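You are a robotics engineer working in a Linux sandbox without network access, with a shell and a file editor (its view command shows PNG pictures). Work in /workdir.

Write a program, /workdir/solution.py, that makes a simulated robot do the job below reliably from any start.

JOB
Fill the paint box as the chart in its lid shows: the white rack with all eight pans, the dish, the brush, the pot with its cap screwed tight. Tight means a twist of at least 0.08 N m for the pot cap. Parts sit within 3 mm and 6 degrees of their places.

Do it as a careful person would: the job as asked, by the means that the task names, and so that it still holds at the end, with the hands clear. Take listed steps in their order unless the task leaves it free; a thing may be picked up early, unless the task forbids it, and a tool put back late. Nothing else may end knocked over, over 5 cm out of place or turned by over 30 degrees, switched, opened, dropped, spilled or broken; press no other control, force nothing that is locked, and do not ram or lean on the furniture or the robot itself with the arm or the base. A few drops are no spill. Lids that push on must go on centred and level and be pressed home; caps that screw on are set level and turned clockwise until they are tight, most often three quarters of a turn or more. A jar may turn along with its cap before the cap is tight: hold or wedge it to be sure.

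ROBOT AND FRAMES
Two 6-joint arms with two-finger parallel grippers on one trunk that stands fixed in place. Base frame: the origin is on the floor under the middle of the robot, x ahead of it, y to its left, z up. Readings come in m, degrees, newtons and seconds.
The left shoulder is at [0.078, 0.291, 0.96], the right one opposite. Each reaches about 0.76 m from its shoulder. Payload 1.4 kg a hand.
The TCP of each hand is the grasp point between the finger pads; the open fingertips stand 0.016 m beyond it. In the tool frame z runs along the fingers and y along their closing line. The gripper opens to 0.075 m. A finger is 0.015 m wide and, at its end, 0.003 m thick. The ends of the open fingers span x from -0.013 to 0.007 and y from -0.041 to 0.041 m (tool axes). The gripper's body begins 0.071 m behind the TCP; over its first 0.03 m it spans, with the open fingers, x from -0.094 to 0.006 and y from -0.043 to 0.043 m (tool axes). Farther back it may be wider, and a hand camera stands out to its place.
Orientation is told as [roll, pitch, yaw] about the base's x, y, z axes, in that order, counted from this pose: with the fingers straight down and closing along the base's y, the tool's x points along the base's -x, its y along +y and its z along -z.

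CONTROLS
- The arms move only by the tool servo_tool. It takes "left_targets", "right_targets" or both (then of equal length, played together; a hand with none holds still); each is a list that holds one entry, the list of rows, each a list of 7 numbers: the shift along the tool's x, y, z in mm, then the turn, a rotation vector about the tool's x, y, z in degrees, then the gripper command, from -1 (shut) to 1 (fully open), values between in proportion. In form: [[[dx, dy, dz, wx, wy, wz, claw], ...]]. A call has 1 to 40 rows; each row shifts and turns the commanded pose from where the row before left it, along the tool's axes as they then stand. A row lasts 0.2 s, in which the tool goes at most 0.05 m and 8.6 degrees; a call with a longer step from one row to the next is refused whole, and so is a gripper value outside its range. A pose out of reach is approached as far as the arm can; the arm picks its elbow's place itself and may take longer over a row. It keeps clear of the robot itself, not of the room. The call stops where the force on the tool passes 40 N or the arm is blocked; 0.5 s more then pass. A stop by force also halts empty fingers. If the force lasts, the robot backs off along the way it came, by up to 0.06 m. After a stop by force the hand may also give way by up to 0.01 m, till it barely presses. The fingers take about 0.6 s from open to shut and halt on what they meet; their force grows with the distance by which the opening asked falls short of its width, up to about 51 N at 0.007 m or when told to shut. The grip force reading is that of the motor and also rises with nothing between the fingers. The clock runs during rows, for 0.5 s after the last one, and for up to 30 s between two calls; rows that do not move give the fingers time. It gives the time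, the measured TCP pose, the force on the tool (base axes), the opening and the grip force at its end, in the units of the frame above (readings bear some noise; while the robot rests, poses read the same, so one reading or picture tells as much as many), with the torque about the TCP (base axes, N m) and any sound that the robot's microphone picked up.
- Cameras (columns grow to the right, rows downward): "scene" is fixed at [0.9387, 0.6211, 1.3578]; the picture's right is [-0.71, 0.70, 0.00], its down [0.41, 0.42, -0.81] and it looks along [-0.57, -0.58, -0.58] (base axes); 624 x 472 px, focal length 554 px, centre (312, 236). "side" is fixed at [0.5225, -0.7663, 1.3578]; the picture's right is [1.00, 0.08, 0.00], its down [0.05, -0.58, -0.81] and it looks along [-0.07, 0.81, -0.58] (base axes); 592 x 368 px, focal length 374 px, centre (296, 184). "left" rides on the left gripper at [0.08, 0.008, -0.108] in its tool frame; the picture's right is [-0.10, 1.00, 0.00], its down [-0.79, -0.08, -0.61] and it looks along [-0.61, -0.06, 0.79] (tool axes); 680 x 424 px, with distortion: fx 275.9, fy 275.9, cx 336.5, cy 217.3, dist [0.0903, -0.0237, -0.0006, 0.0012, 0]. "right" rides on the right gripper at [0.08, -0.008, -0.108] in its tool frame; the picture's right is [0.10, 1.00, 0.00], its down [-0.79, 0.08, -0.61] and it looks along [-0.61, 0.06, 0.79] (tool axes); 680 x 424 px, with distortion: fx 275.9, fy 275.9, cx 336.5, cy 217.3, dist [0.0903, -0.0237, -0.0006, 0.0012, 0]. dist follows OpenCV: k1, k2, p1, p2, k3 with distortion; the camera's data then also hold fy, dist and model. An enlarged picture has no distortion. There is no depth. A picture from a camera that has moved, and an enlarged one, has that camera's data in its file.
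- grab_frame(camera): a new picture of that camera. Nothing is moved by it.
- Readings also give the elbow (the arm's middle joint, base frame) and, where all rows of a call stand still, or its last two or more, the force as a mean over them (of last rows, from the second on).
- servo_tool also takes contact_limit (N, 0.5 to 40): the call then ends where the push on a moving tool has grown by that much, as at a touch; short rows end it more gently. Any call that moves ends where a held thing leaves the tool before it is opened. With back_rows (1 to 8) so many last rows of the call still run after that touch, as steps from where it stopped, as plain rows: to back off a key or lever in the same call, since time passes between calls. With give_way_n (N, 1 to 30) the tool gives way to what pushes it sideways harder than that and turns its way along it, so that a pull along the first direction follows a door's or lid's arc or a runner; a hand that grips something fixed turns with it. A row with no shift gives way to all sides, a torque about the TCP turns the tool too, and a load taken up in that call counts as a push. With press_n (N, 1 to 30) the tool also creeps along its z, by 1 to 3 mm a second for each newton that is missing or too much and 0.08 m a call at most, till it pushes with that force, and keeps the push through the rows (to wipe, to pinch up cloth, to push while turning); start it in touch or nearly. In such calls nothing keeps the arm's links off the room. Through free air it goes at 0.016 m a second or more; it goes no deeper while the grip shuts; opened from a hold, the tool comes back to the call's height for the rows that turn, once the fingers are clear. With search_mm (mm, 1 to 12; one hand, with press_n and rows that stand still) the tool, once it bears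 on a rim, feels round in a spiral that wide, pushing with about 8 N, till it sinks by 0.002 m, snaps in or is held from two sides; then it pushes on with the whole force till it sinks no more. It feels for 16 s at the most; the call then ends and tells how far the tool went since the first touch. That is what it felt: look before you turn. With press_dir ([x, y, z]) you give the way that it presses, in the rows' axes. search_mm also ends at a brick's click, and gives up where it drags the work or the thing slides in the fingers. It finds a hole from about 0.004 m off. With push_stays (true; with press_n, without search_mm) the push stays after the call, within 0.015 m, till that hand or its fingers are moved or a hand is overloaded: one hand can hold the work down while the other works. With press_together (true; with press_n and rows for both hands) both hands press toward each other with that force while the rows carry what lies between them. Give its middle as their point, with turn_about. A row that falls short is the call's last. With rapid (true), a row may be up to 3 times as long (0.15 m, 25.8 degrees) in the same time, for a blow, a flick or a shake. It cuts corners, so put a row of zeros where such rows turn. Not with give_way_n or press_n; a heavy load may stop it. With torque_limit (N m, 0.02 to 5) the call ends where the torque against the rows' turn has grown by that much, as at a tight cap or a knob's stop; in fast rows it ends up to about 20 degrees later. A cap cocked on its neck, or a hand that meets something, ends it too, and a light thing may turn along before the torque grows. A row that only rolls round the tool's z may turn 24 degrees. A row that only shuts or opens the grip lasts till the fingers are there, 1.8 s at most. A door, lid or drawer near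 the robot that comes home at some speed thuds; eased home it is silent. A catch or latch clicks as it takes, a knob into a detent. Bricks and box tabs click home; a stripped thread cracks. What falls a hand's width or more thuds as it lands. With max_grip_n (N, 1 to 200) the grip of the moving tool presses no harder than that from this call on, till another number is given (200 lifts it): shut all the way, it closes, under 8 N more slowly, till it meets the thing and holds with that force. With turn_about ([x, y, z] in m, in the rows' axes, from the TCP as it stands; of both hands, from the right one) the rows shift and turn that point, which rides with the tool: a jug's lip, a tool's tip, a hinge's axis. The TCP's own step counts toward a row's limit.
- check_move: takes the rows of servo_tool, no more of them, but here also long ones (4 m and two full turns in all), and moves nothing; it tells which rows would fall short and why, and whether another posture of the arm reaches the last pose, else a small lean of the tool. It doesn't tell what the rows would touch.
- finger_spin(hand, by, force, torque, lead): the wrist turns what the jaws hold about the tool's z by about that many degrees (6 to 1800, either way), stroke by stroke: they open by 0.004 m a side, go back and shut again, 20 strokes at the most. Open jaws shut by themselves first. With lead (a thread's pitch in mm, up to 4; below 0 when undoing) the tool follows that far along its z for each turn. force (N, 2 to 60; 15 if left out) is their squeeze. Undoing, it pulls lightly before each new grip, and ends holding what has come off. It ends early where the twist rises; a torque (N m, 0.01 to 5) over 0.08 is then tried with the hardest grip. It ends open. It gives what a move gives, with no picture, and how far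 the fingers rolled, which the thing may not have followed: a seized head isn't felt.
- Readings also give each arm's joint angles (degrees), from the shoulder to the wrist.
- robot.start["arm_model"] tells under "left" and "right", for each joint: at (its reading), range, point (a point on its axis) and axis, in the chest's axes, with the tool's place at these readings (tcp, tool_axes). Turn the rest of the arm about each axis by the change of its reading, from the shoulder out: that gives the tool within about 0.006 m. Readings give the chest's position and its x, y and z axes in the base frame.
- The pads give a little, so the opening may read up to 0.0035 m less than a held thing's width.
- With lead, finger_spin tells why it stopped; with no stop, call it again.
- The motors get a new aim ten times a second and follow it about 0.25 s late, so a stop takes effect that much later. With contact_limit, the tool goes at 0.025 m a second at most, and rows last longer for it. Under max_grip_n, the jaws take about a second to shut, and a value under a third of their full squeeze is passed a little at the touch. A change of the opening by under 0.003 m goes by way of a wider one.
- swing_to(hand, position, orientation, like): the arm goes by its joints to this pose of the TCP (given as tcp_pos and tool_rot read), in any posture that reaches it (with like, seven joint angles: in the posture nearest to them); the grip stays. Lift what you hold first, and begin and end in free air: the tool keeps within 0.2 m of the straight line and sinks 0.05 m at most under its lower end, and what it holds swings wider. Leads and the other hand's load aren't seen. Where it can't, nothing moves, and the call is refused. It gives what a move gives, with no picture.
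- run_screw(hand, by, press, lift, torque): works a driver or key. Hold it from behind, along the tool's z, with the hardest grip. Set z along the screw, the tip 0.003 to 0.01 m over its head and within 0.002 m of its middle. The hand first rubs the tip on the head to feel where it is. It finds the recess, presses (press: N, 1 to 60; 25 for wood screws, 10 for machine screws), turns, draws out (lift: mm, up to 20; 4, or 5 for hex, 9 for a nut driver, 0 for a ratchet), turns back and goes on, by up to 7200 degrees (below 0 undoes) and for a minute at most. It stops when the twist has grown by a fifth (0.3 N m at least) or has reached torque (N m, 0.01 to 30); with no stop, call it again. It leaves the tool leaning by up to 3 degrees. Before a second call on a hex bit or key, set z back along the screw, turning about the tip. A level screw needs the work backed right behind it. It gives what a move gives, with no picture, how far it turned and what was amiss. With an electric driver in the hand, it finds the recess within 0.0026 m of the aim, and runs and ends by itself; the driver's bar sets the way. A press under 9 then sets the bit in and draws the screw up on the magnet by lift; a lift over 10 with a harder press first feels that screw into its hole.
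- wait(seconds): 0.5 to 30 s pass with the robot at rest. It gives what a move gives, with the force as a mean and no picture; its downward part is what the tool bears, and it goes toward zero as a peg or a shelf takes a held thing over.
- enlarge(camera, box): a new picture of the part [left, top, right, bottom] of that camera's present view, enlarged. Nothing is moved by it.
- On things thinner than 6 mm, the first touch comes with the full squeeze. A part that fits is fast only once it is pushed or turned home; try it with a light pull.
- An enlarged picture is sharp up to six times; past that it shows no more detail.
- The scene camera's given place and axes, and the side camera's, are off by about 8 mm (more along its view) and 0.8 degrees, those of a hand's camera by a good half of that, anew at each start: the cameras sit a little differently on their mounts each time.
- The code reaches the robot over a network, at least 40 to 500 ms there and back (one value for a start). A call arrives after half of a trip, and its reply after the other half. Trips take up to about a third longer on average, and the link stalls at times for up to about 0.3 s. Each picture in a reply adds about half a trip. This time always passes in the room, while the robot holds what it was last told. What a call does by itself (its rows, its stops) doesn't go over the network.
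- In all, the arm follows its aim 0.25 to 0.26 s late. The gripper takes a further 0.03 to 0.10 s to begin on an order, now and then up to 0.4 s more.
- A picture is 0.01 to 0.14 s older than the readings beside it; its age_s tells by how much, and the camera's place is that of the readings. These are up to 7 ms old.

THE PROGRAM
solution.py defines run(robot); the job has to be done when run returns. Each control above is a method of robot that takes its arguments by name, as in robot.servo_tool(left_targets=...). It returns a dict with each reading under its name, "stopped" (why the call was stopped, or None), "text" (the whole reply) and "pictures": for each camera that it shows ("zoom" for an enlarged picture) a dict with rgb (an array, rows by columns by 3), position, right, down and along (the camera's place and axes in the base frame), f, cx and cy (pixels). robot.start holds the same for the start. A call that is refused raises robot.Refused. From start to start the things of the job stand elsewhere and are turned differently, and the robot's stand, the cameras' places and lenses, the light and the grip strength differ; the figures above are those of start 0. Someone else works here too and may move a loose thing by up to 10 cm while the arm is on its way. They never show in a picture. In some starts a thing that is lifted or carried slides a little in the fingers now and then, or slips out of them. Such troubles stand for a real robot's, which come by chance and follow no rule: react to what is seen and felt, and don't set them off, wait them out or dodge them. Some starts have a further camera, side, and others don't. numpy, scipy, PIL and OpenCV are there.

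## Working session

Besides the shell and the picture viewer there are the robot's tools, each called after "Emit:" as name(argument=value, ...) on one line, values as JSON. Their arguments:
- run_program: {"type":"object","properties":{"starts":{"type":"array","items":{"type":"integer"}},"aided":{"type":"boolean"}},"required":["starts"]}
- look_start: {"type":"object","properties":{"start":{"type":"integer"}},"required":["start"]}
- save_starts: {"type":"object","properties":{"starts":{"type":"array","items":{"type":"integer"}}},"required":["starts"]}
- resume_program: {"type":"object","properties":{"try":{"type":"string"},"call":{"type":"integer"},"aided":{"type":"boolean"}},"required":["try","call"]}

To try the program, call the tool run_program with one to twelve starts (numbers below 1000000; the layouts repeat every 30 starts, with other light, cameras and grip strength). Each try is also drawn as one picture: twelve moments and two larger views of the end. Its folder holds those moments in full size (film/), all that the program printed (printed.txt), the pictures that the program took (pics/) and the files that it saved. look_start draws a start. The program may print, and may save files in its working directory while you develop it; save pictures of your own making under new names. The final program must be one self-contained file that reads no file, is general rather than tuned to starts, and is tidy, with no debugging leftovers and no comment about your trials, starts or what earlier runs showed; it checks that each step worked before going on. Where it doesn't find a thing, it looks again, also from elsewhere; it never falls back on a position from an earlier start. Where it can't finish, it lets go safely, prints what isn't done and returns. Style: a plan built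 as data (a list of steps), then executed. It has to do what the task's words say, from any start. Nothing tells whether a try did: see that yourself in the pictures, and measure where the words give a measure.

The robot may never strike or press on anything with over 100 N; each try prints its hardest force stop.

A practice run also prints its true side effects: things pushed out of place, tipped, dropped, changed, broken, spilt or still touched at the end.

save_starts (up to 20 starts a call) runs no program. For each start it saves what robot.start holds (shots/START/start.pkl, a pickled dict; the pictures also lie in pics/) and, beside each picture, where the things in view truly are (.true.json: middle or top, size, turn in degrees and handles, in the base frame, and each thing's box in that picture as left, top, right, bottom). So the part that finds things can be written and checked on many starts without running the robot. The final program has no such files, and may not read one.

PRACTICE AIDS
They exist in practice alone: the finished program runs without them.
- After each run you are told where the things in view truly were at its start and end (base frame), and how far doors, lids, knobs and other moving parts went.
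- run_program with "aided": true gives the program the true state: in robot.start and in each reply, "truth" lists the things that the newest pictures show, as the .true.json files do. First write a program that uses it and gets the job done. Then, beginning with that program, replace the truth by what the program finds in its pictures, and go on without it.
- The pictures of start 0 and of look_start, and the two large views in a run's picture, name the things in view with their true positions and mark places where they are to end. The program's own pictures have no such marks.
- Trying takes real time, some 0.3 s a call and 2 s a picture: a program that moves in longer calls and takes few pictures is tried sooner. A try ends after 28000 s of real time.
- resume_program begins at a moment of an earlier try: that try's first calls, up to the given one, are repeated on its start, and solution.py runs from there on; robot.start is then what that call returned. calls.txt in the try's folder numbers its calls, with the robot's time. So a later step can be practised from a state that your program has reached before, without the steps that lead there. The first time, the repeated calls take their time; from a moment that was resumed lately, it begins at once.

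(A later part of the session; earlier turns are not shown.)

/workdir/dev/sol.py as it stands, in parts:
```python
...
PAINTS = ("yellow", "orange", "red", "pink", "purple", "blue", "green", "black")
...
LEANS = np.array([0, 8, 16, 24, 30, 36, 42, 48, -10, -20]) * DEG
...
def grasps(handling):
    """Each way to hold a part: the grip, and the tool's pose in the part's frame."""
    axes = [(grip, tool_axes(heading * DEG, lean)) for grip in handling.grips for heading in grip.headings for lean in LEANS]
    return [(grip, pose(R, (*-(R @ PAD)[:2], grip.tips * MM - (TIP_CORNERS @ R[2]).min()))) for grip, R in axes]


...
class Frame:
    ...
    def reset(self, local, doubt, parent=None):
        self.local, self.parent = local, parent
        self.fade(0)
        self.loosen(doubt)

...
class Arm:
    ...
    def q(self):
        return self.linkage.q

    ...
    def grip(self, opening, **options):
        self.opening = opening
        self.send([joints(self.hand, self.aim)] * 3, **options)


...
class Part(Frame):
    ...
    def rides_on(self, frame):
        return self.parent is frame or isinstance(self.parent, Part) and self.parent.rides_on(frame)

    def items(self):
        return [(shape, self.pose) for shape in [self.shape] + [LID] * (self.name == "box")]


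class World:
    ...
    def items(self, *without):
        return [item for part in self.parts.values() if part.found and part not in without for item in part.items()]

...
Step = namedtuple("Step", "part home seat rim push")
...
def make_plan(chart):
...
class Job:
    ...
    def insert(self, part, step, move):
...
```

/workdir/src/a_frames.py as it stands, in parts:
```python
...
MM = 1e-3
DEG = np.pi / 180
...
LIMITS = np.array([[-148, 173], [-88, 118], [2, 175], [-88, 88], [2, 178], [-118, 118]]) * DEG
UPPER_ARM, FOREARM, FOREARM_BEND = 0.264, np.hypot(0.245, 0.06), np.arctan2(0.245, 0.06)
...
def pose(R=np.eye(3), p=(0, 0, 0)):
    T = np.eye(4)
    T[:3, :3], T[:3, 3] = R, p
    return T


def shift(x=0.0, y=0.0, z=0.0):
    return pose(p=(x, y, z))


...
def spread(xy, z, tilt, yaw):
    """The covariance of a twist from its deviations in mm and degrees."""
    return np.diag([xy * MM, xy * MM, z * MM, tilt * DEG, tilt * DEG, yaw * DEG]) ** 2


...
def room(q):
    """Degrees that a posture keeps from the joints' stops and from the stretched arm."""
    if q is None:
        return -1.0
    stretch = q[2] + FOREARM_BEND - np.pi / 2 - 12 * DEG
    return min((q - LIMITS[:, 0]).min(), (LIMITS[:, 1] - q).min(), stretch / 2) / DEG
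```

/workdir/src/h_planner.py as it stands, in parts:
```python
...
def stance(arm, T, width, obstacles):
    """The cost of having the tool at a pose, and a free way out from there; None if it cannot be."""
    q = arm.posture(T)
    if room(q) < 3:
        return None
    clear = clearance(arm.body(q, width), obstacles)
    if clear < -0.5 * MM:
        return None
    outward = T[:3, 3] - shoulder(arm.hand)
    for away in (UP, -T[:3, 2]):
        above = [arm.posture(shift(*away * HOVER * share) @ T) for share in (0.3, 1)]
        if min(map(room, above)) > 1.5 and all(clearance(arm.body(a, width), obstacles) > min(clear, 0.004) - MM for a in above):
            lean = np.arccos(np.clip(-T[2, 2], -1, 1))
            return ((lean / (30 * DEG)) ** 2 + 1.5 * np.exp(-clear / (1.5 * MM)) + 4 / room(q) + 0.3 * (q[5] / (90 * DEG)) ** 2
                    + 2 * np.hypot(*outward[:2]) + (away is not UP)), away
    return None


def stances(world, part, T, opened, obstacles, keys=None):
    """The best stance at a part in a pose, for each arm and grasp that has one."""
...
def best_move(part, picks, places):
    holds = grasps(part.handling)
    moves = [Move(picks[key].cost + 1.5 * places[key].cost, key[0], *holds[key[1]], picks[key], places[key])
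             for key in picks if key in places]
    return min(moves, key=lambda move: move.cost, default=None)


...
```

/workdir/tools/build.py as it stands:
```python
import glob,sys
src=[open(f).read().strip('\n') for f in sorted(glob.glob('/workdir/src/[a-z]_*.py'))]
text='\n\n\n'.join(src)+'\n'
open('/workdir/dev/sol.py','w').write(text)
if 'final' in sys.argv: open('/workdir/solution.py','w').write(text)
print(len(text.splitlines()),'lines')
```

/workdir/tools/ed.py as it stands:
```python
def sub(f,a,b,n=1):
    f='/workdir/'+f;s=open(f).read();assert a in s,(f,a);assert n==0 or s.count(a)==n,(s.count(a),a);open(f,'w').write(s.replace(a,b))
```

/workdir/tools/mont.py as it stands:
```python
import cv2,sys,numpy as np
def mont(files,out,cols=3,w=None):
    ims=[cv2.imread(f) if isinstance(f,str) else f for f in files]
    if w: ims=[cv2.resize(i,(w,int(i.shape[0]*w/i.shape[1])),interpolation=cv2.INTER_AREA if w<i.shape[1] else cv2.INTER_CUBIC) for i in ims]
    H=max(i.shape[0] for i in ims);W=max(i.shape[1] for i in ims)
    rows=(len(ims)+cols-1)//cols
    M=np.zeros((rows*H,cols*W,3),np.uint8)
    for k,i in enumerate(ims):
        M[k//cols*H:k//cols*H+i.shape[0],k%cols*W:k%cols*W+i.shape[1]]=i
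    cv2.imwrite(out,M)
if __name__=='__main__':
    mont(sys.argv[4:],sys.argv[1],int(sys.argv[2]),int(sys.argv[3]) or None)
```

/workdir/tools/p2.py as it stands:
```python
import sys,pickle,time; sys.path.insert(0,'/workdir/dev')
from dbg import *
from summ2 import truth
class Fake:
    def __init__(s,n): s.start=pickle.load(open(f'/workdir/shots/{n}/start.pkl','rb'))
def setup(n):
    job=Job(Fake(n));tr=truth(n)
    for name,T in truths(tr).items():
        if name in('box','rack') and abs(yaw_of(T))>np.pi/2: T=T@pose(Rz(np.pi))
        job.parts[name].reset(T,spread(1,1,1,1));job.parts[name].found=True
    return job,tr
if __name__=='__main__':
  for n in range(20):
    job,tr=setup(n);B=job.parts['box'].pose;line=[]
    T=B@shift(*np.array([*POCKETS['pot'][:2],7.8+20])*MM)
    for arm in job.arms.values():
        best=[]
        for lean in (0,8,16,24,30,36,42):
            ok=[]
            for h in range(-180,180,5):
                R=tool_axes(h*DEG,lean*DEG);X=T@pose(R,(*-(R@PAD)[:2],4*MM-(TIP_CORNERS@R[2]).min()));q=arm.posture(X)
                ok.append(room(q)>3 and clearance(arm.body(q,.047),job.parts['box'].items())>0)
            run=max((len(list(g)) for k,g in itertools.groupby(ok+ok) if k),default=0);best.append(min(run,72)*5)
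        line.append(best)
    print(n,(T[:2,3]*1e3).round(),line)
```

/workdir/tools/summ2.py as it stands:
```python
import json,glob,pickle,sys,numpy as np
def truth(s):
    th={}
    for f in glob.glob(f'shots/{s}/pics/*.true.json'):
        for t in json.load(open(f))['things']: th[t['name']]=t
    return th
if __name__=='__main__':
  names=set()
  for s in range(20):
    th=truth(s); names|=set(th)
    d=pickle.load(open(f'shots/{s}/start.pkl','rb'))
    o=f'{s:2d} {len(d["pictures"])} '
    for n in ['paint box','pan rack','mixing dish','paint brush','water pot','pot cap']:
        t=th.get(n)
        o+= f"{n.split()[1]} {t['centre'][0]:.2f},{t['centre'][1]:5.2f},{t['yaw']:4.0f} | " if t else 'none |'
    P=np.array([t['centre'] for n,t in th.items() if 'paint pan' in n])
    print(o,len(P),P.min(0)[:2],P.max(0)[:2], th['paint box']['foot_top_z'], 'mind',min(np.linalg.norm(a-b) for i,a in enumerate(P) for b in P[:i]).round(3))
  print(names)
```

```bash
cd /workdir; for s in 2 11 8; do grep -v found runs/015_start$s/trace.txt | grep '^\[' | cut -c1-200 | head -60; echo; done
```

```text
[10 22] PICK pot right w 40 lean 0 cost 1.1 1.8 q [-8.53 56.62 66.33 61.75 90.42  0.62]
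[14 36]   glide err [ 0.63  0.59  0.9   0.1  -0.3   0.09]
[15 38]   glide err [ 2.57 -0.35  3.32  0.06 -0.49  0.17]
[17 41]   settle True 1 [ 0.44 -0.18 -0.14  0.27 -0.44 -0.4 ]
[19 45]   glide err [ 2.46 -0.79  2.73 -0.13 -0.67  0.21]
[19 45]  held w 39.4 in hand [-0.51  0.01  0.03 -0.05 -0.38  0.02]
[21 53]   sight [-5.3   0.11 23.69 -0.1  -0.25 -0.39] q [0.66, 0.65] true [-4.6 -0.5 22.9] yaw 179 tilt 0
[22 56]   glide err [-0.35 -0.19  1.5   0.12 -0.02  0.05]
[23 56]   sight [ 1.57 -2.24 10.39 -0.13 -0.15 -0.4 ] q [0.69, 0.69] true [ 2.3 -2.9  9.9] yaw 179 tilt 1
[25 60]   settle True 2 [-0.2   0.18  1.37 -0.42 -0.32  0.42]
[26 62]   glide err [-0.52  0.35 -1.21 -0.04 -0.19  0.18]
[28 65]   press moved [-0.14  0.14  0.16  0.11 -0.08  0.01] F [0.9, 1.0, 8.8]
[29 65]   sight [-0.08  0.19  0.26  0.07  0.24 -0.18] q [0.71, 0.63] true [ 0.4  0.2 -0.1] yaw 180 tilt 1
[29 65]    surprise 0.4
[31 69]   glide err [ 2.15  0.48  2.76  0.21 -0.5  -0.03]
[31 69] range 45 -45
[31 69] PICK cap right w 37 lean 8 cost 1.2 1.1 q [-17.79  52.3   74.61  49.68  89.61  -5.42]
[34 81]   glide err [ 1.16 -0.45  3.5   0.   -0.3  -0.02]
[35 83]   glide err [ 0.24 -0.01  1.82  0.15 -0.03  0.07]
[39 88]   settle True 3 [-0.4   0.21 -0.06  0.17  0.   -0.57]
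[41 93]   glide err [ 0.55 -0.03  0.34 -0.05 -0.19  0.18]
[41 93]  held w 36.3 in hand [ 0.42  0.   -0.   -0.01  0.04  0.03]
[43 99]   sight [-1.01  2.45 25.27  0.04  0.63 -0.37] q [0.75, 0.78] true [-3.  -0.8 25.3] yaw -15 tilt 0
[44 102]   glide err [ 0.64  0.98  3.95  0.2  -0.22  0.18]
[45 102]   sight [-2.2   0.22  4.93  0.27  0.3  -0.36] q [0.87, 0.76] true [-1.2 -2.9  5.4] yaw -15 tilt 1
[46 104]   settle True 1 [-0.27  0.02  0.06 -0.3  -0.19  0.08]
[47 105]   glide err [-0.54  0.81 -0.14 -0.08 -0.03  0.21]
[48 105]   sight [-0.57  0.07  9.12  0.03 -0.04 -0.26] q [0.87, 0.78] true [-1.1 -0.9 10.4] yaw -15 tilt 1
[49 107]   settle True 1 [-0.09 -0.2  -0.1  -0.26 -0.02 -0.64]
[50 110]   glide err [ 0.85  0.4  -5.43 -0.04 -0.09  0.28]
[52 112]   press moved [-0.13  0.73  0.59 -0.   -0.    0.1 ] F [-0.6, -0.6, 4.5]
[53 112]   sight [-0.36  1.67  4.77  0.18 -0.05 -0.18] q [0.89, 0.74] true [-2.1 -1.9  5.4] yaw -15 tilt 1
[54 114]   turn 15 err [-1.61 -0.81  1.2   0.07  0.53 -0.37] lag [-0.21  0.57  0.06 -0.04  0.07  0.63] F [2.3, 1.9, 1.7] T [0.04, 0.07, 0.06] {}
[55 116]   turn 30 err [-1.84 -1.    1.36 -0.01  0.46 -0.71] lag [-0.2   0.42  0.28  0.02  0.29  1.  ] F [0.3, 0.3, 1.3] T [-0.08, 0.08, 0.03] {}
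[56 118]   turn 45 err [-1.17 -1.09  1.21  0.03  0.3  -0.32] lag [-0.23  0.33  0.45 -0.03  0.34  0.59] F [-1.5, 0.3, 1.3] T [-0.01, 0.02, 0.06] {}
[57 119]   turn 60 err [-1.44 -1.33  1.33  0.11  0.33 -0.4 ] lag [-0.27  0.16  0.68  0.07  0.32  0.65] F [2.1, 0.4, 1.9] T [0.06, 0.02, 0.06] {}
[58 121]   turn 75 err [-1.84 -1.16  1.43  0.2   0.37 -0.47] lag [-0.26  0.03  0.86  0.19  0.27  0.75] F [3.0, 2.7, 2.7] T [-0.01, 0.01, 0.06] {}
[59 122]   turn 90 err [-1.84 -1.16  1.77  0.25  0.22 -0.65] lag [-0.23 -0.19  1.15  0.1   0.33  0.94] F [3.2, 2.1, 5.4] T [-0.01, -0.08, 0.08] {}
[61 124]   sight [ -0.16  -0.83   2.31   0.72   0.59 -88.97] q [0.9, 0.56] true [-0.   0.   3.4] yaw -103 tilt 0
[61 124]    TRUTH {'name': 'pot cap', 'centre': [0.415, -0.05, 0.8], 'size': [0.037, 0.037, 0.012], 'yaw': -11.0, 'tilt': 0, 'foot_top_z': [0.793, 0.806]} 92.0 -87.0
[65 135]   settle True 1 [ 0.19 -0.19  0.65 -0.96  0.09  0.15]
[66 137] regrip 0.0367
[67 138]   turn 105 err [ 0.13 -0.17  0.17  0.25  0.23 -0.61] lag [-0.25  0.79 -0.01 -0.45  0.17  0.86] F [0.3, -0.3, 0.6] T [0.0, 0.03, 0.06] {}
[68 140]   turn 120 err [ 0.41 -0.46 -0.17  0.07  0.22 -0.22] lag [-0.24  0.88 -0.12 -0.17  0.3   0.47] F [0.6, 0.8, 0.6] T [0.01, 0.01, 0.05] {}
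[69 142]   turn 135 err [ 0.21 -0.39  0.14 -0.09  0.   -0.44] lag [-0.14  0.67  0.15 -0.14  0.65  0.77] F [-0.8, -0.9, 0.7] T [0.05, 0.03, 0.05] {}
[70 144]   turn 150 err [-0.14 -0.52  0.2  -0.16  0.02 -0.52] lag [-0.11  0.57  0.25  0.08  0.76  0.88] F [-2.3, -1.0, 0.2] T [0.02, -0.02, 0.05] {}
[71 145]   turn 165 err [ 0.08 -0.83  0.28  0.05  0.13 -0.45] lag [-0.24  0.5   0.34  0.19  0.52  0.72] F [-0.1, -0.6, 0.6] T [0.13, -0.02, 0.1] {}
[72 147]   turn 180 err [ 0.   -0.56  0.69  0.03 -0.1  -0.43] lag [-0.14  0.26  0.64  0.04  0.65  0.78] F [-2.3, -2.0, 2.5] T [0.08, -0.1, 0.05] {}
[74 148]   sight [  0.13  -0.67   1.56   0.67   1.11 -89.91] q [0.91, 0.5] true [0.  0.  2.4] yaw -192 tilt 1
[74 148]    TRUTH {'name': 'pot cap', 'centre': [0.415, -0.049, 0.799], 'size': [0.037, 0.037, 0.012], 'yaw': -100.0, 'tilt': 1, 'foot_top_z': [0.793, 0.806]} 92.0 -87.0
[78 159]   settle True 1 [ 0.74  0.52  0.91 -0.7   0.09 -0.6 ]
[79 161] regrip 0.0364
[80 163]   turn 195 err [ 0.29 -0.28  0.06  0.01  0.23 -0.51] lag [-0.21  0.95 -0.26 -0.21  0.33  0.78] F [-0.7, -1.0, 1.9] T [0.02, 0.07, 0.09] {}
[81 164]   turn 210 err [ 0.23 -0.28  0.17 -0.18  0.08 -0.63] lag [-0.12  0.87 -0.16 -0.09  0.65  0.97] F [0.3, 0.6, 1.9] T [0.01, 0.05, 0.08] {}
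[82 166]   turn 225 err [ 0.01 -0.48 -0.12 -0.15  0.11 -0.51] lag [-0.15  0.77  0.03  0.01  0.65  0.84] F [-2.9, -0.1, 0.8] T [-0.02, 0.07, 0.03] {}
[83 168]   turn 240 err [ 0.33 -0.62  0.08 -0.03  0.21 -0.36] lag [-0.24  0.76 -0.03  0.27  0.49  0.63] F [-3.2, -2.4, 0.4] T [0.09, 0.0, 0.11] {}
[84 169]   turn 255 err [-0.19 -0.41  0.04 -0.14  0.15 -0.36] lag [-0.12  0.64  0.13  0.36  0.64  0.73] F [-1.5, -0.7, 1.5] T [0.1, -0.03, 0.06] {}
[85 171]   turn 270 err [-0.41 -0.45  0.01 -0.12  0.07 -0.43] lag [-0.09  0.48  0.4   0.29  0.68  0.83] F [2.2, 0.8, 2.3] T [0.06, -0.07, 0.05] {}
[87 172]   sight [  0.12  -0.69   0.82   1.09   0.75 -89.82] q [0.94, 0.52] true [0.  1.  1.4] yaw 79 tilt 0
[87 172]    TRUTH {'name': 'pot cap', 'centre': [0.415, -0.049, 0.798], 'size': [0.037, 0.037, 0.012], 'yaw': 171.0, 'tilt': 0, 'foot_top_z': [0.792, 0.805]} 92.0 -87.0

[10 22] PICK pot right w 40 lean 0 cost 0.9 1.7 q [-14.12  38.51  99.26  42.68  90.4   38.02]
[14 36]   glide err [ 0.16  0.63  0.32 -0.06 -0.19  0.13]
[15 38]   glide err [ 0.01  0.58  0.62 -0.04 -0.05  0.02]
[17 40]   settle True 1 [ 0.36 -0.31  0.53  0.13 -0.42 -0.03]
[19 45]   glide err [ 0.83  0.08  1.72 -0.   -0.12 -0.  ]
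[19 45]  held w 39.1 in hand [-0.58  0.01 -0.53 -0.04 -0.15  0.  ]
[21 51]   sight [-0.02  0.36 26.39  0.34 -0.51 -0.02] q [0.67, 0.71] true [ 0.4  0.2 25.9] yaw 180 tilt 0
[22 54]   glide err [ 0.6  -0.32  0.36 -0.13 -0.15  0.12]
[23 54]   sight [-0.14  0.4  11.83  0.1  -0.1  -0.14] q [0.67, 0.64] true [ 0.4  0.2 11.9] yaw 180 tilt 1
[24 57]   glide err [ 1.02  0.31 -1.41  0.19 -0.26  0.04]
[26 60]   press moved [ 0.85  0.52 -0.28  0.12 -0.29  0.  ] F [-2.0, -0.8, 6.8]
[27 60]   sight [ 0.06 -0.08  0.34 -0.28  0.07 -0.29] q [0.68, 0.61] true [ 0.4  0.2 -0.1] yaw 180 tilt 1
[27 60]    surprise 0.5
[29 65]   glide err [-0.3  -0.7   1.19  0.1  -0.21  0.05]
[29 65] range 45 -45
[29 65] PICK cap right w 37 lean 8 cost 1.8 1.1 q [ -6.42  69.55  40.53  63.93  85.27 -39.28]
[29 65] cpu 14

[10 22] PICK pot left w 40 lean 16 cost 1.5 2.4 q [ 47.46  55.88  66.73  49.49 102.88  39.32]
[14 36]   glide err [ 0.41 -0.73  1.41 -0.13 -0.31  0.06]
[15 38]   glide err [ 1.15 -1.84  2.8  -0.35 -0.49 -0.16]
[19 43]   settle True 3 [-0.08 -0.01 -0.25 -0.17 -0.14 -0.13]
[21 47]   glide err [ 1.35 -0.79  3.45 -0.47 -0.42  0.07]
[21 47]  held w 39.2 in hand [ 0.12 -0.    0.33  0.02 -0.16  0.01]
[23 50]   sight [-4.14  7.33 20.71  0.37 -0.24  0.69] q [0.7, 0.6] true [-1.4  7.  17.9] yaw 1 tilt 1
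[24 53]   glide err [-1.17 -0.65 -0.09  0.02  0.33 -0.06]
[25 53]   sight [-4.52  3.2  11.32  0.03  0.05 -0.25] q [0.73, 0.63] true [-2.   3.1  8.9] yaw 0 tilt 1
[28 59]   settle True 3 [-0.55  0.27  1.53  0.32  0.77  0.17]
[28 59] cpu 12
```

```bash
cd /workdir; grep -v found runs/015_start2/trace.txt | grep '^\[' | cut -c1-190 | tail -n +61 | sed 's/.name.: .pot cap., //; s/.size.: [^]]*], //; s/ {}//' | awk '/turn/{n++; if(n>24 && n%3) next} {print}'; python -c "
import sys,glob;sys.path.insert(0,'tools')
from mont import mont
f=sorted(glob.glob('runs/015_start2/dbg/*'))
mont(['runs/015_start2/dbg/0029.jpg','runs/015_start2/dbg/0048.jpg','runs/015_start2/dbg/0053.jpg',f[-1]]+sorted(glob.glob('runs/015_start8/dbg/*'))[-2:],'view/a.png',2,800)"
```

```text
[91 183]   settle True 1 [ 0.19  0.9   0.36 -0.37  0.04 -1.61]
[92 185] regrip 0.0366
[93 187]   turn 285 err [-0.12 -0.56 -0.1  -0.07  0.07 -0.64] lag [-0.15  0.77  0.12 -0.52  0.49  0.95] F [-1.4, -1.6, -0.3] T [0.02, 0.09, 0.05]
[94 188]   turn 300 err [-0.09 -0.57 -0.22 -0.27  0.02 -0.26] lag [-0.08  0.81  0.04 -0.24  0.7   0.63] F [-1.1, -0.3, 1.2] T [-0.01, 0.09, 0.07]
[95 190]   turn 315 err [-0.01 -0.56  0.18  0.04  0.05 -0.5 ] lag [-0.21  0.57  0.33 -0.28  0.5   0.79] F [-3.0, -3.6, 1.9] T [0.17, 0.04, 0.08]
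[96 192]   turn 330 err [-0.21 -0.78 -0.24  0.05  0.09 -0.38] lag [-0.23  0.49  0.52 -0.21  0.47  0.67] F [-1.3, -1.4, 0.2] T [0.11, -0.05, 0.09]
[97 194]   turn 345 err [-0.56 -0.27 -0.06  0.1   0.05 -0.36] lag [-0.15  0.36  0.68 -0.15  0.48  0.72] F [-0.1, -0.4, 1.7] T [0.08, -0.11, 0.05]
[98 195]   turn 360 err [-0.45 -0.75  0.14  0.19 -0.07 -0.53] lag [-0.2   0.09  1.08 -0.34  0.49  0.84] F [-0.6, -1.4, 1.9] T [0.1, -0.08, 0.03]
[100 196]   sight [  0.03  -0.5    0.27   0.84   1.03 -89.37] q [0.92, 0.52] true [0.  0.  1.4] yaw -10 tilt 1
[100 196]    TRUTH {'centre': [0.415, -0.049, 0.798], 'yaw': 82.0, 'tilt': 1, 'foot_top_z': [0.791, 0.804]} 92.0 -87.0
[105 209]   settle True 2 [ 0.85  0.65 -0.6   0.06  0.48  0.16]
[106 211] regrip 0.0363
[107 213]   turn 375 err [ 0.2  -0.45  0.05  0.09  0.08 -0.73] lag [-0.24  0.88 -0.03 -0.39  0.33  0.99] F [-2.3, -1.7, 1.9] T [0.03, 0.03, 0.08]
[108 215]   turn 390 err [ 0.   -0.16 -0.04 -0.18  0.03 -0.36] lag [-0.1   0.94 -0.15 -0.07  0.59  0.74] F [-3.4, -3.0, 0.1] T [0.03, 0.0, 0.08]
[109 216]   turn 405 err [-0.04 -0.32 -0.25 -0.34  0.14 -0.36] lag [-0.09  1.05 -0.36  0.35  0.71  0.75] F [-1.1, -2.0, 0.3] T [0.03, 0.04, 0.04]
[110 218]   turn 420 err [-0.32 -0.76 -0.28 -0.14  0.17 -0.33] lag [-0.18  0.76  0.11  0.2   0.55  0.66] F [0.9, -0.1, 0.3] T [0.11, 0.02, 0.09]
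[111 220]   turn 435 err [ 0.03 -0.84  0.32  0.02  0.24 -0.09] lag [-0.27  0.65  0.1   0.33  0.36  0.36] F [-4.2, -2.7, 2.0] T [0.14, -0.03, 0.11]
[112 221]   turn 450 err [-0.35 -0.18  0.18 -0.    0.12 -0.39] lag [-0.14  0.5   0.34  0.25  0.47  0.79] F [1.5, 0.7, 2.9] T [0.12, -0.09, 0.06]
[114 222]   sight [ -0.03  -0.53   0.01   0.69   0.51 -90.22] q [0.92, 0.53] true [0.  0.  0.4] yaw -99 tilt 1
[114 222]    TRUTH {'centre': [0.415, -0.049, 0.797], 'yaw': -7.0, 'tilt': 1, 'foot_top_z': [0.791, 0.804]} 92.0 -87.0
[119 236]   settle True 2 [ 0.26  0.79  0.3   0.39  0.47 -0.99]
[120 238] regrip 0.0364
[121 240]   turn 465 err [-0.02 -0.05  0.38  0.07  0.09 -0.54] lag [-0.19  0.87 -0.04 -0.37  0.29  0.86] F [-6.7, -2.4, 1.1] T [0.03, -0.03, 0.05]
[122 241]   turn 480 err [-0.14  0.01  0.24  0.09  0.08 -0.33] lag [-0.18  0.77  0.11 -0.31  0.31  0.68] F [-1.7, 0.2, 1.1] T [0.03, 0.05, 0.04]
[123 243]   turn 495 err [ 0.01 -0.01  0.32 -0.07 -0.   -0.65] lag [-0.14  0.74  0.07 -0.1   0.58  1.02] F [-2.6, -1.8, 1.6] T [0.05, 0.0, 0.06]
[124 245]   turn 510 err [ 0.59 -0.46  0.72  0.15  0.02 -0.41] lag [-0.29  0.54  0.25 -0.09  0.38  0.67] F [-5.9, -4.5, 0.5] T [0.12, -0.03, 0.07]
[125 246]   turn 525 err [ 0.38 -0.24  0.58  0.08  0.02 -0.31] lag [-0.22  0.48  0.31  0.02  0.45  0.64] F [-1.3, -1.2, 2.2] T [0.09, -0.05, 0.02]
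[126 248]   turn 540 err [-0.02  0.11  0.27  0.17 -0.12 -0.39] lag [-0.14  0.19  0.83 -0.31  0.46  0.79] F [-0.1, -0.6, 1.7] T [0.05, -0.06, 0.05]
[128 249]   sight [  0.03  -0.52  -1.33   1.39   0.7  -90.37] q [0.93, 0.5] true [ 0.   1.  -0.6] yaw -188 tilt 0
[128 249]    TRUTH {'centre': [0.415, -0.049, 0.796], 'yaw': -96.0, 'tilt': 0, 'foot_top_z': [0.79, 0.803]} 92.0 -87.0
[135 265]   settle True 4 [-0.48 -0.82 -0.86  0.66  0.18 -1.15]
[136 267] regrip 0.0362
[137 269]   turn 555 err [-0.04 -0.19  0.34  0.18  0.14 -0.4 ] lag [-0.26  0.84  0.01 -0.44  0.12  0.67] F [-2.9, -2.4, 0.2] T [0.04, 0.01, 0.03]
[138 270]   turn 570 err [-0.   -0.1   0.05 -0.06  0.22 -0.62] lag [-0.21  1.03 -0.34  0.    0.36  0.93] F [0.3, 0.8, 0.6] T [0.01, 0.05, 0.05]
[139 272]   turn 585 err [-0.07 -0.13 -0.07  0.17  0.33 -0.59] lag [-0.31  0.87 -0.1   0.02  0.16  0.85] F [-4.1, -2.0, 2.5] T [0.05, -0.01, 0.07]
[140 274]   turn 600 err [-0.27  0.11  0.12 -0.01  0.2  -0.42] lag [-0.17  0.71  0.05  0.12  0.42  0.8 ] F [-2.9, -0.9, 0.6] T [0.07, 0.04, 0.04]
[141 276]   turn 615 err [-0.37  0.12  0.13  0.11  0.06 -0.62] lag [-0.17  0.36  0.57 -0.14  0.45  1.  ] F [0.3, 0.2, 0.5] T [0.07, 0.0, 0.05]
[142 277]   turn 630 err [-0.13  0.19  0.12  0.1   0.03 -0.41] lag [-0.14  0.29  0.61 -0.1   0.46  0.81] F [2.6, 1.4, 1.9] T [0.12, -0.05, 0.06]
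[144 278]   sight [ -0.12  -0.79  -1.86   0.74   0.36 -89.56] q [0.92, 0.58] true [-0.   0.  -1.6] yaw 84 tilt 0
[144 278]    TRUTH {'centre': [0.415, -0.05, 0.795], 'yaw': 176.0, 'tilt': 0, 'foot_top_z': [0.789, 0.802]} 92.0 -87.0
[149 292]   settle True 2 [ 0.83  0.34  0.57  1.07 -0.15 -0.78]
[150 294] regrip 0.0362
[153 299]   turn 675 err [-0.01  0.23  0.17 -0.1  -0.03 -0.27] lag [-0.09  0.77  0.03 -0.15  0.54  0.7 ] F [-5.5, -2.9, 0.8] T [0.05, -0.03, 0.05]
[156 304]   turn 720 err [-0.1  -0.27  0.05  0.1  -0.03 -0.77] lag [-0.19  0.16  0.85 -0.27  0.49  1.12] F [1.4, -0.1, 2.5] T [0.1, -0.06, 0.11]
[158 305]   sight [ -0.05  -0.64  -2.4    0.88   0.43 -89.69] q [0.91, 0.54] true [ 0.   1.  -1.6] yaw -4 tilt 0
[158 305]    TRUTH {'centre': [0.415, -0.049, 0.795], 'yaw': 88.0, 'tilt': 0, 'foot_top_z': [0.788, 0.801]} 92.0 -87.0
[165 321]   settle True 4 [ 0.23  0.29  0.39  1.18  0.34 -2.25]
[166 323] regrip 0.036
[169 328]   turn 765 err [ 0.16  0.07 -0.14 -0.11  0.42 -0.92] lag [-0.25  1.28 -0.77  0.57  0.36  1.22] F [-2.6, -1.6, 0.0] T [0.05, 0.02, 0.15]
[172 333]   turn 810 err [-1.98  0.01  0.69  0.18  0.33 -1.12] lag [-0.17  0.1   0.88  0.13  0.22  1.52] F [1.6, 0.5, 1.3] T [0.08, 0.0, 0.21]
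[174 334]   sight [  0.1   -2.16  -4.3    0.4    0.29 -88.74] q [0.92, 0.61] true [ 0.   0.  -1.6] yaw -24 tilt 0
[174 334]    TRUTH {'centre': [0.415, -0.049, 0.795], 'yaw': 68.0, 'tilt': 0, 'foot_top_z': [0.788, 0.801]} 92.0 -87.0
[179 347]   settle True 2 [-0.59 -0.25 -0.93  1.41  0.77 -2.16]
[180 349] regrip 0.0358
[182 354]   glide err [ 1.08  0.63  2.88  0.36 -0.34 -0.19]
[182 354] cpu 21
```

View /workdir/view/a.png

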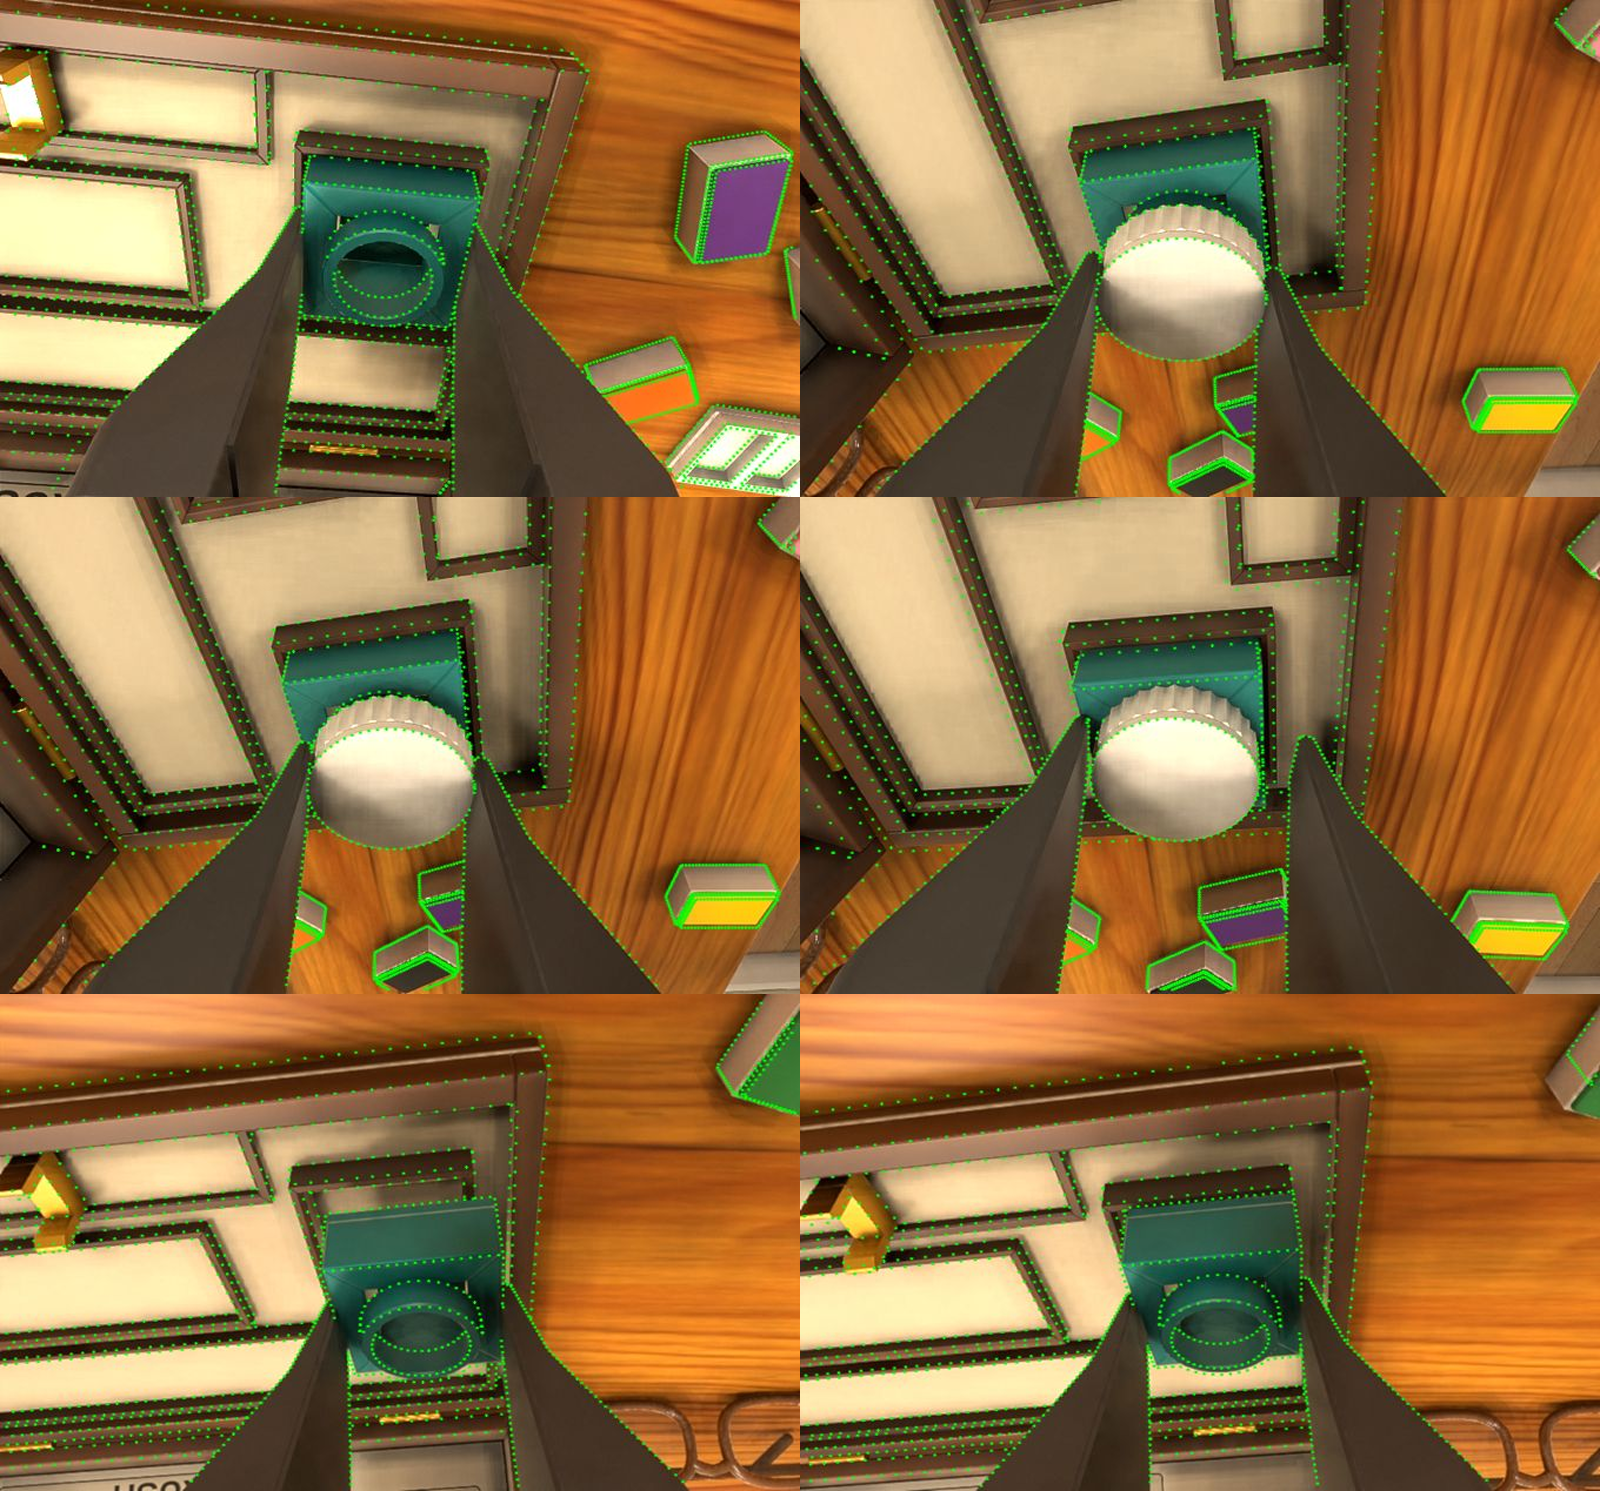

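```bash
cd /workdir
python - <<'E'
import sys;sys.path.insert(0,'tools')
from ed import sub
sub('src/a_frames.py','''    """Degrees that a posture keeps from the joints' stops and from the stretched arm."""''','''    """What a posture keeps from the joints' stops, in degrees, and from the stretched arm, in 2 mm."""''')
sub('src/a_frames.py','''    stretch = q[2] + FOREARM_BEND - np.pi / 2 - 12 * DEG
    return min((q - LIMITS[:, 0]).min(), (LIMITS[:, 1] - q).min(), stretch / 2) / DEG''','''    slack = (UPPER_ARM + FOREARM) * (1 - np.cos((q[2] + FOREARM_BEND - np.pi / 2) / 2))
    return min((q - LIMITS[:, 0]).min() / DEG, (LIMITS[:, 1] - q).min() / DEG, slack / (2 * MM) - 1)''')
sub('src/h_planner.py','4 / room(q)','8 / room(q)')
E
python tools/build.py
cat > tools/p3.py <<'E'
import sys,pickle,time; sys.path.insert(0,'/workdir/dev')
from p2 import *
def show(d,part):
    H=grasps(part.handling);o={}
    for (arm,i),s in d.items():
        g,h=H[i];o.setdefault('%s%.0f'%(arm.hand[0],g.width),[]).append('%d'%np.round(np.arccos(-h[2,2])/DEG*np.sign(LEANS[i%len(LEANS)]+1e-6)))
    return ' '.join(k+':'+','.join(v) for k,v in o.items())
for n in map(int,sys.argv[1:]) if len(sys.argv)>1 else range(20):
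    job,tr=setup(n);w=job.world;t0=time.time();line=''
    plan=make_plan(PAINTS)+[Step('cap','pot',shift(z=.0205),.007,3)]
    for step in plan:
        part,home=job.parts[step.part],job.parts[step.home]
        if part.found and home.found:
            obstacles=[it for p in w.parts.values() if p.found and p is not part for it in p.items()]
            picks=stances(w,part,part.pose,True,obstacles)
            kids=[p for p in w.parts.values() if p.rides_on(part)];old=part.local;part.local=home.pose@step.seat
            places=stances(w,part,part.pose,False,w.items(part));m=best_move(part,picks,places)
            if m: line+=' %s %s%.0f/%.0f %.1f'%(part.name[:3],m.arm.hand[0],m.grip.width,np.arccos(-m.hold[2,2])/DEG,m.cost)
            elif picks and places: line+=' %s STAGE'%part.name
            else: line+='\n     %s NONE picks [%s] places [%s]\n  '%(part.name,show(picks,part),show(places,part))
        else: line+=' %s ?'%step.part
        part.reset(step.seat,spread(1,1,1,1),home);part.found=True
    print(n,line,'%.0fs'%(time.time()-t0),flush=True)
E
python tools/p3.py
```

```text
1332 lines
0  yel l19/16 5.5 ora l19/16 6.4 red l19/16 6.3 pin l30/10 7.8 pur l30/0 6.2 blu l19/16 5.9 gre l19/16 5.9 bla l19/16 6.1 rac l11/42 10.8 dis r42/24 5.3 bru r12/0 4.6
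     pot NONE picks [] places [l40:16,24,30,36,42,48,-10,-20 r40:30,36,42,48]
   cap r37/30 6.5 3s
1  yel l19/30 7.0 ora l19/24 7.3 red l19/30 6.8
     pink NONE picks [l19:8,16,24,30,36,42,48 l30:0,8,16,24,30,36,42,48,-10,-20 r19:24,30,36,42,48,-10,-20 r30:16,24,30,36,42,48] places []
   pur l19/30 8.7 blu l19/30 7.5 gre l19/30 8.1 bla l19/36 8.3 rack STAGE dis r42/30 6.3 bru r12/8 5.1
     pot NONE picks [] places [l40:30,36,42,48 r40:30,36,42,48]
   cap r37/30 7.3 2s
2  yel l19/8 3.6 ora l30/0 4.5 red l19/8 3.7 pin l30/0 4.3 pur l30/0 4.1 blu l19/8 3.7 gre l19/8 4.0 bla l19/8 4.3 rac l23/36 9.3 dis r42/24 5.0 bru r12/0 3.9 pot r40/8 3.6 cap r37/8 3.2 5s
3  yel l19/16 5.3 ora l19/16 5.2 red l19/16 5.2
     pink NONE picks [l19:0,8,16,24,30,36,42,-10,-20 l30:0,8,16,24,30,36,42,48 r19:8,16,24,30,36,42,48 r30:0,8,16,24,30,36,42,48,-10,-20] places []
   pur l19/24 7.5 blu l19/24 5.6 gre l19/24 6.3 bla l19/24 6.0 rac l11/48 12.0 dis r42/16 4.2 bru r12/8 4.3 pot r40/30 7.2 cap r37/36 8.6 2s
4  yel l19/8 3.5 ora l30/0 3.5 red l30/8 4.9 pin l30/0 3.8 pur l30/0 3.5 blu l30/0 3.6 gre l30/8 3.8 bla l19/8 3.6 rac l23/16 5.6 dis r42/8 3.4 bru r12/0 3.6 pot l40/0 3.5 cap r37/24 5.6 4s
5  yel l19/24 6.0 ora l19/24 6.3 red l19/24 7.1
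     pink NONE picks [l19:30,36,42,48 l30:24,30,36,42,48 r19:0,8,16,24,30,36,42,48 r30:0,8,16,24,30,36,42,-10,-20] places []
   pur l19/36 9.6 blu l19/30 7.8 gre l19/36 8.5 bla l19/36 8.8 rack STAGE dish STAGE bru r12/8 5.1 pot r40/48 11.5 cap r37/30 6.8 2s
6  yel l19/8 4.0 ora l30/8 4.2 red l30/8 4.3 pin l30/8 4.3 pur l30/16 4.9 blu l30/16 5.2 gre r30/24 6.5 bla l30/36 8.3 rac r11/36 8.3 dis r42/8 2.8 bru r12/0 3.4 pot r40/30 6.4 cap r37/0 2.9 4s
7  yel l19/24 7.0 ora l19/24 6.6 red l19/30 7.3
     pink NONE picks [l19:0,8,16,24,30,36,42,48,-10,-20 l30:8,16,24,30,36,42,48 r19:16,24,30,36,42 r30:16,24,30,36,42,48] places []
   pur l19/30 8.9 blu l19/30 7.0 gre l19/48 11.2 black STAGE rack STAGE dis r42/30 7.2 bru r12/16 5.7 pot l40/36 8.5 cap l37/36 8.3 2s
8  yel l19/8 4.1 ora l19/8 3.8 red l19/8 3.8 pin l30/0 4.3 pur l30/0 4.0 blu l19/8 3.6 gre l19/8 3.7 bla l19/8 3.9 rac l11/42 11.4 dis r42/30 6.9 bru r12/0 4.8 pot l40/16 5.1 cap r37/24 5.2 4s
9  yel l19/16 4.5 ora l19/16 4.8 red l19/16 4.6 pin l30/0 5.7 pur l30/10 5.3 blu l19/16 5.4 gre l19/24 6.0 bla l19/24 6.0 rack STAGE dis r42/8 3.4 bru r12/0 3.7 pot r40/16 4.3
     cap NONE picks [] places [l37:24,30,36,42,48,-20 r37:0,8,16,24,30,36,42,48,-10,-20]
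   3s
10  yel l19/24 6.6 ora l19/24 6.7 red l19/24 6.6
     pink NONE picks [l19:0,8,16,24,30,36,42,48,-10,-20 l30:8,16,24,30,36,42,48] places []
   pur l19/24 8.3 blu l19/24 6.6 gre l19/30 6.7 bla l19/30 7.1 rack STAGE dis r42/30 7.1 bru r12/8 5.4 pot l40/30 8.0 cap r37/36 8.1 2s
11  yel l19/8 4.0 ora l30/0 3.9 red l30/0 4.0 pin l30/0 3.5 pur l30/0 4.1 blu l30/8 4.0 gre l30/16 4.7 bla l19/16 5.5 rac r11/42 10.3 dis r42/8 2.8 bru r12/0 3.4 pot r40/8 3.5 cap r37/16 4.1 5s
12  yellow STAGE ora l19/24 6.8 red l19/24 6.1
     pink NONE picks [l19:0,8,16,24,30,36,42,48 l30:0,8,16,24,30,36,42,48,-10,-20 r19:48 r30:42] places []
   pur l19/30 9.0 blu l19/30 7.0 gre l19/30 8.1 bla l19/36 8.4 rack STAGE
     dish NONE picks [] places [r42:16,24,30,36,42,48 r36:30,36,42,48,-10,-20]
   bru r12/8 4.7 pot r40/30 7.9 cap r37/30 7.4 2s
13  yel l19/8 3.9 ora l30/0 4.1 red l30/0 4.0 pin l30/0 3.8 pur l30/0 3.8 blu l30/0 4.0 gre l30/0 4.0 bla l30/42 10.3 rac l11/24 6.7 dis r36/24 5.8 bru r12/0 4.5 pot l40/36 7.6 cap l37/16 4.1 4s
14  yel l19/16 5.7 ora l19/24 5.6 red l19/24 6.1
     pink NONE picks [l19:0,8,16,24,30,36,42,48 l30:0,8,16,24,30,36,42,48,-10,-20 r19:0,8,16,24,30,36,42,48,-10,-20 r30:8,16,24,30,36,42,48] places []
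   pur l19/24 8.3 blu l19/30 7.1 gre l19/30 7.7 bla l19/36 8.1 rack STAGE dis r42/16 4.2 bru r12/0 4.5 pot r40/16 5.1 cap r37/16 4.6 3s
15  yel l19/8 4.1 ora l30/0 4.5 red l30/0 4.5 pin l30/0 4.2 pur l30/0 4.5 blu l30/0 4.5 gre l30/8 4.8 bla l30/16 5.5 rac l11/30 7.5 dis r42/36 7.3 bru r12/8 4.3 pot r40/24 6.5 cap l37/16 4.2 4s
16  yel l19/16 4.5 ora l19/16 4.4 red l19/8 4.1 pin l30/0 4.4 pur l30/0 4.3 blu l19/8 3.7 gre l19/8 4.5 bla l19/8 3.7 rac l11/24 6.7 dis r36/30 6.6 bru r12/8 4.0 pot l40/8 3.7
     cap NONE picks [] places [l37:0,8,16,24,30,36,42,48,-10,-20 r37:30,36,42,48]
   4s
17  yel l30/0 3.6 ora l30/0 3.7 red l30/0 3.7 pin l30/0 4.1 pur l30/0 3.9 blu l19/8 3.4 gre l19/8 4.0 bla l30/0 3.7 rac l11/24 6.3 dis r42/8 3.2 bru r12/0 3.4 pot r40/16 4.5 cap r37/16 4.1 5s
18  yel l19/8 4.7 ora l19/48 11.1 red l19/16 5.3 pin l30/42 10.0 pur l30/30 7.4 blu l19/30 8.1 gre l19/36 8.9 bla l30/42 10.5 rac r11/48 11.5 dis r42/16 3.8 bru r12/0 4.5
     pot NONE picks [] places [l40:36,42,48 r40:0,8,16,24,30,36,42,48,-10,-20]
   cap r37/42 9.1 3s
19  yel l19/8 3.5 ora l19/8 3.6 red l19/8 3.5 pink STAGE pur l30/0 3.7 blu l19/8 4.7 gre l19/8 3.9 bla l19/8 3.8 rac l23/36 9.3 dis r42/0 2.6 bru r12/0 4.2
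     pot NONE picks [] places [l40:8,16,24,30,36,42,48 r40:0,8,16,24,30,36,42,48,-10]
   cap r37/8 3.7 5s
```

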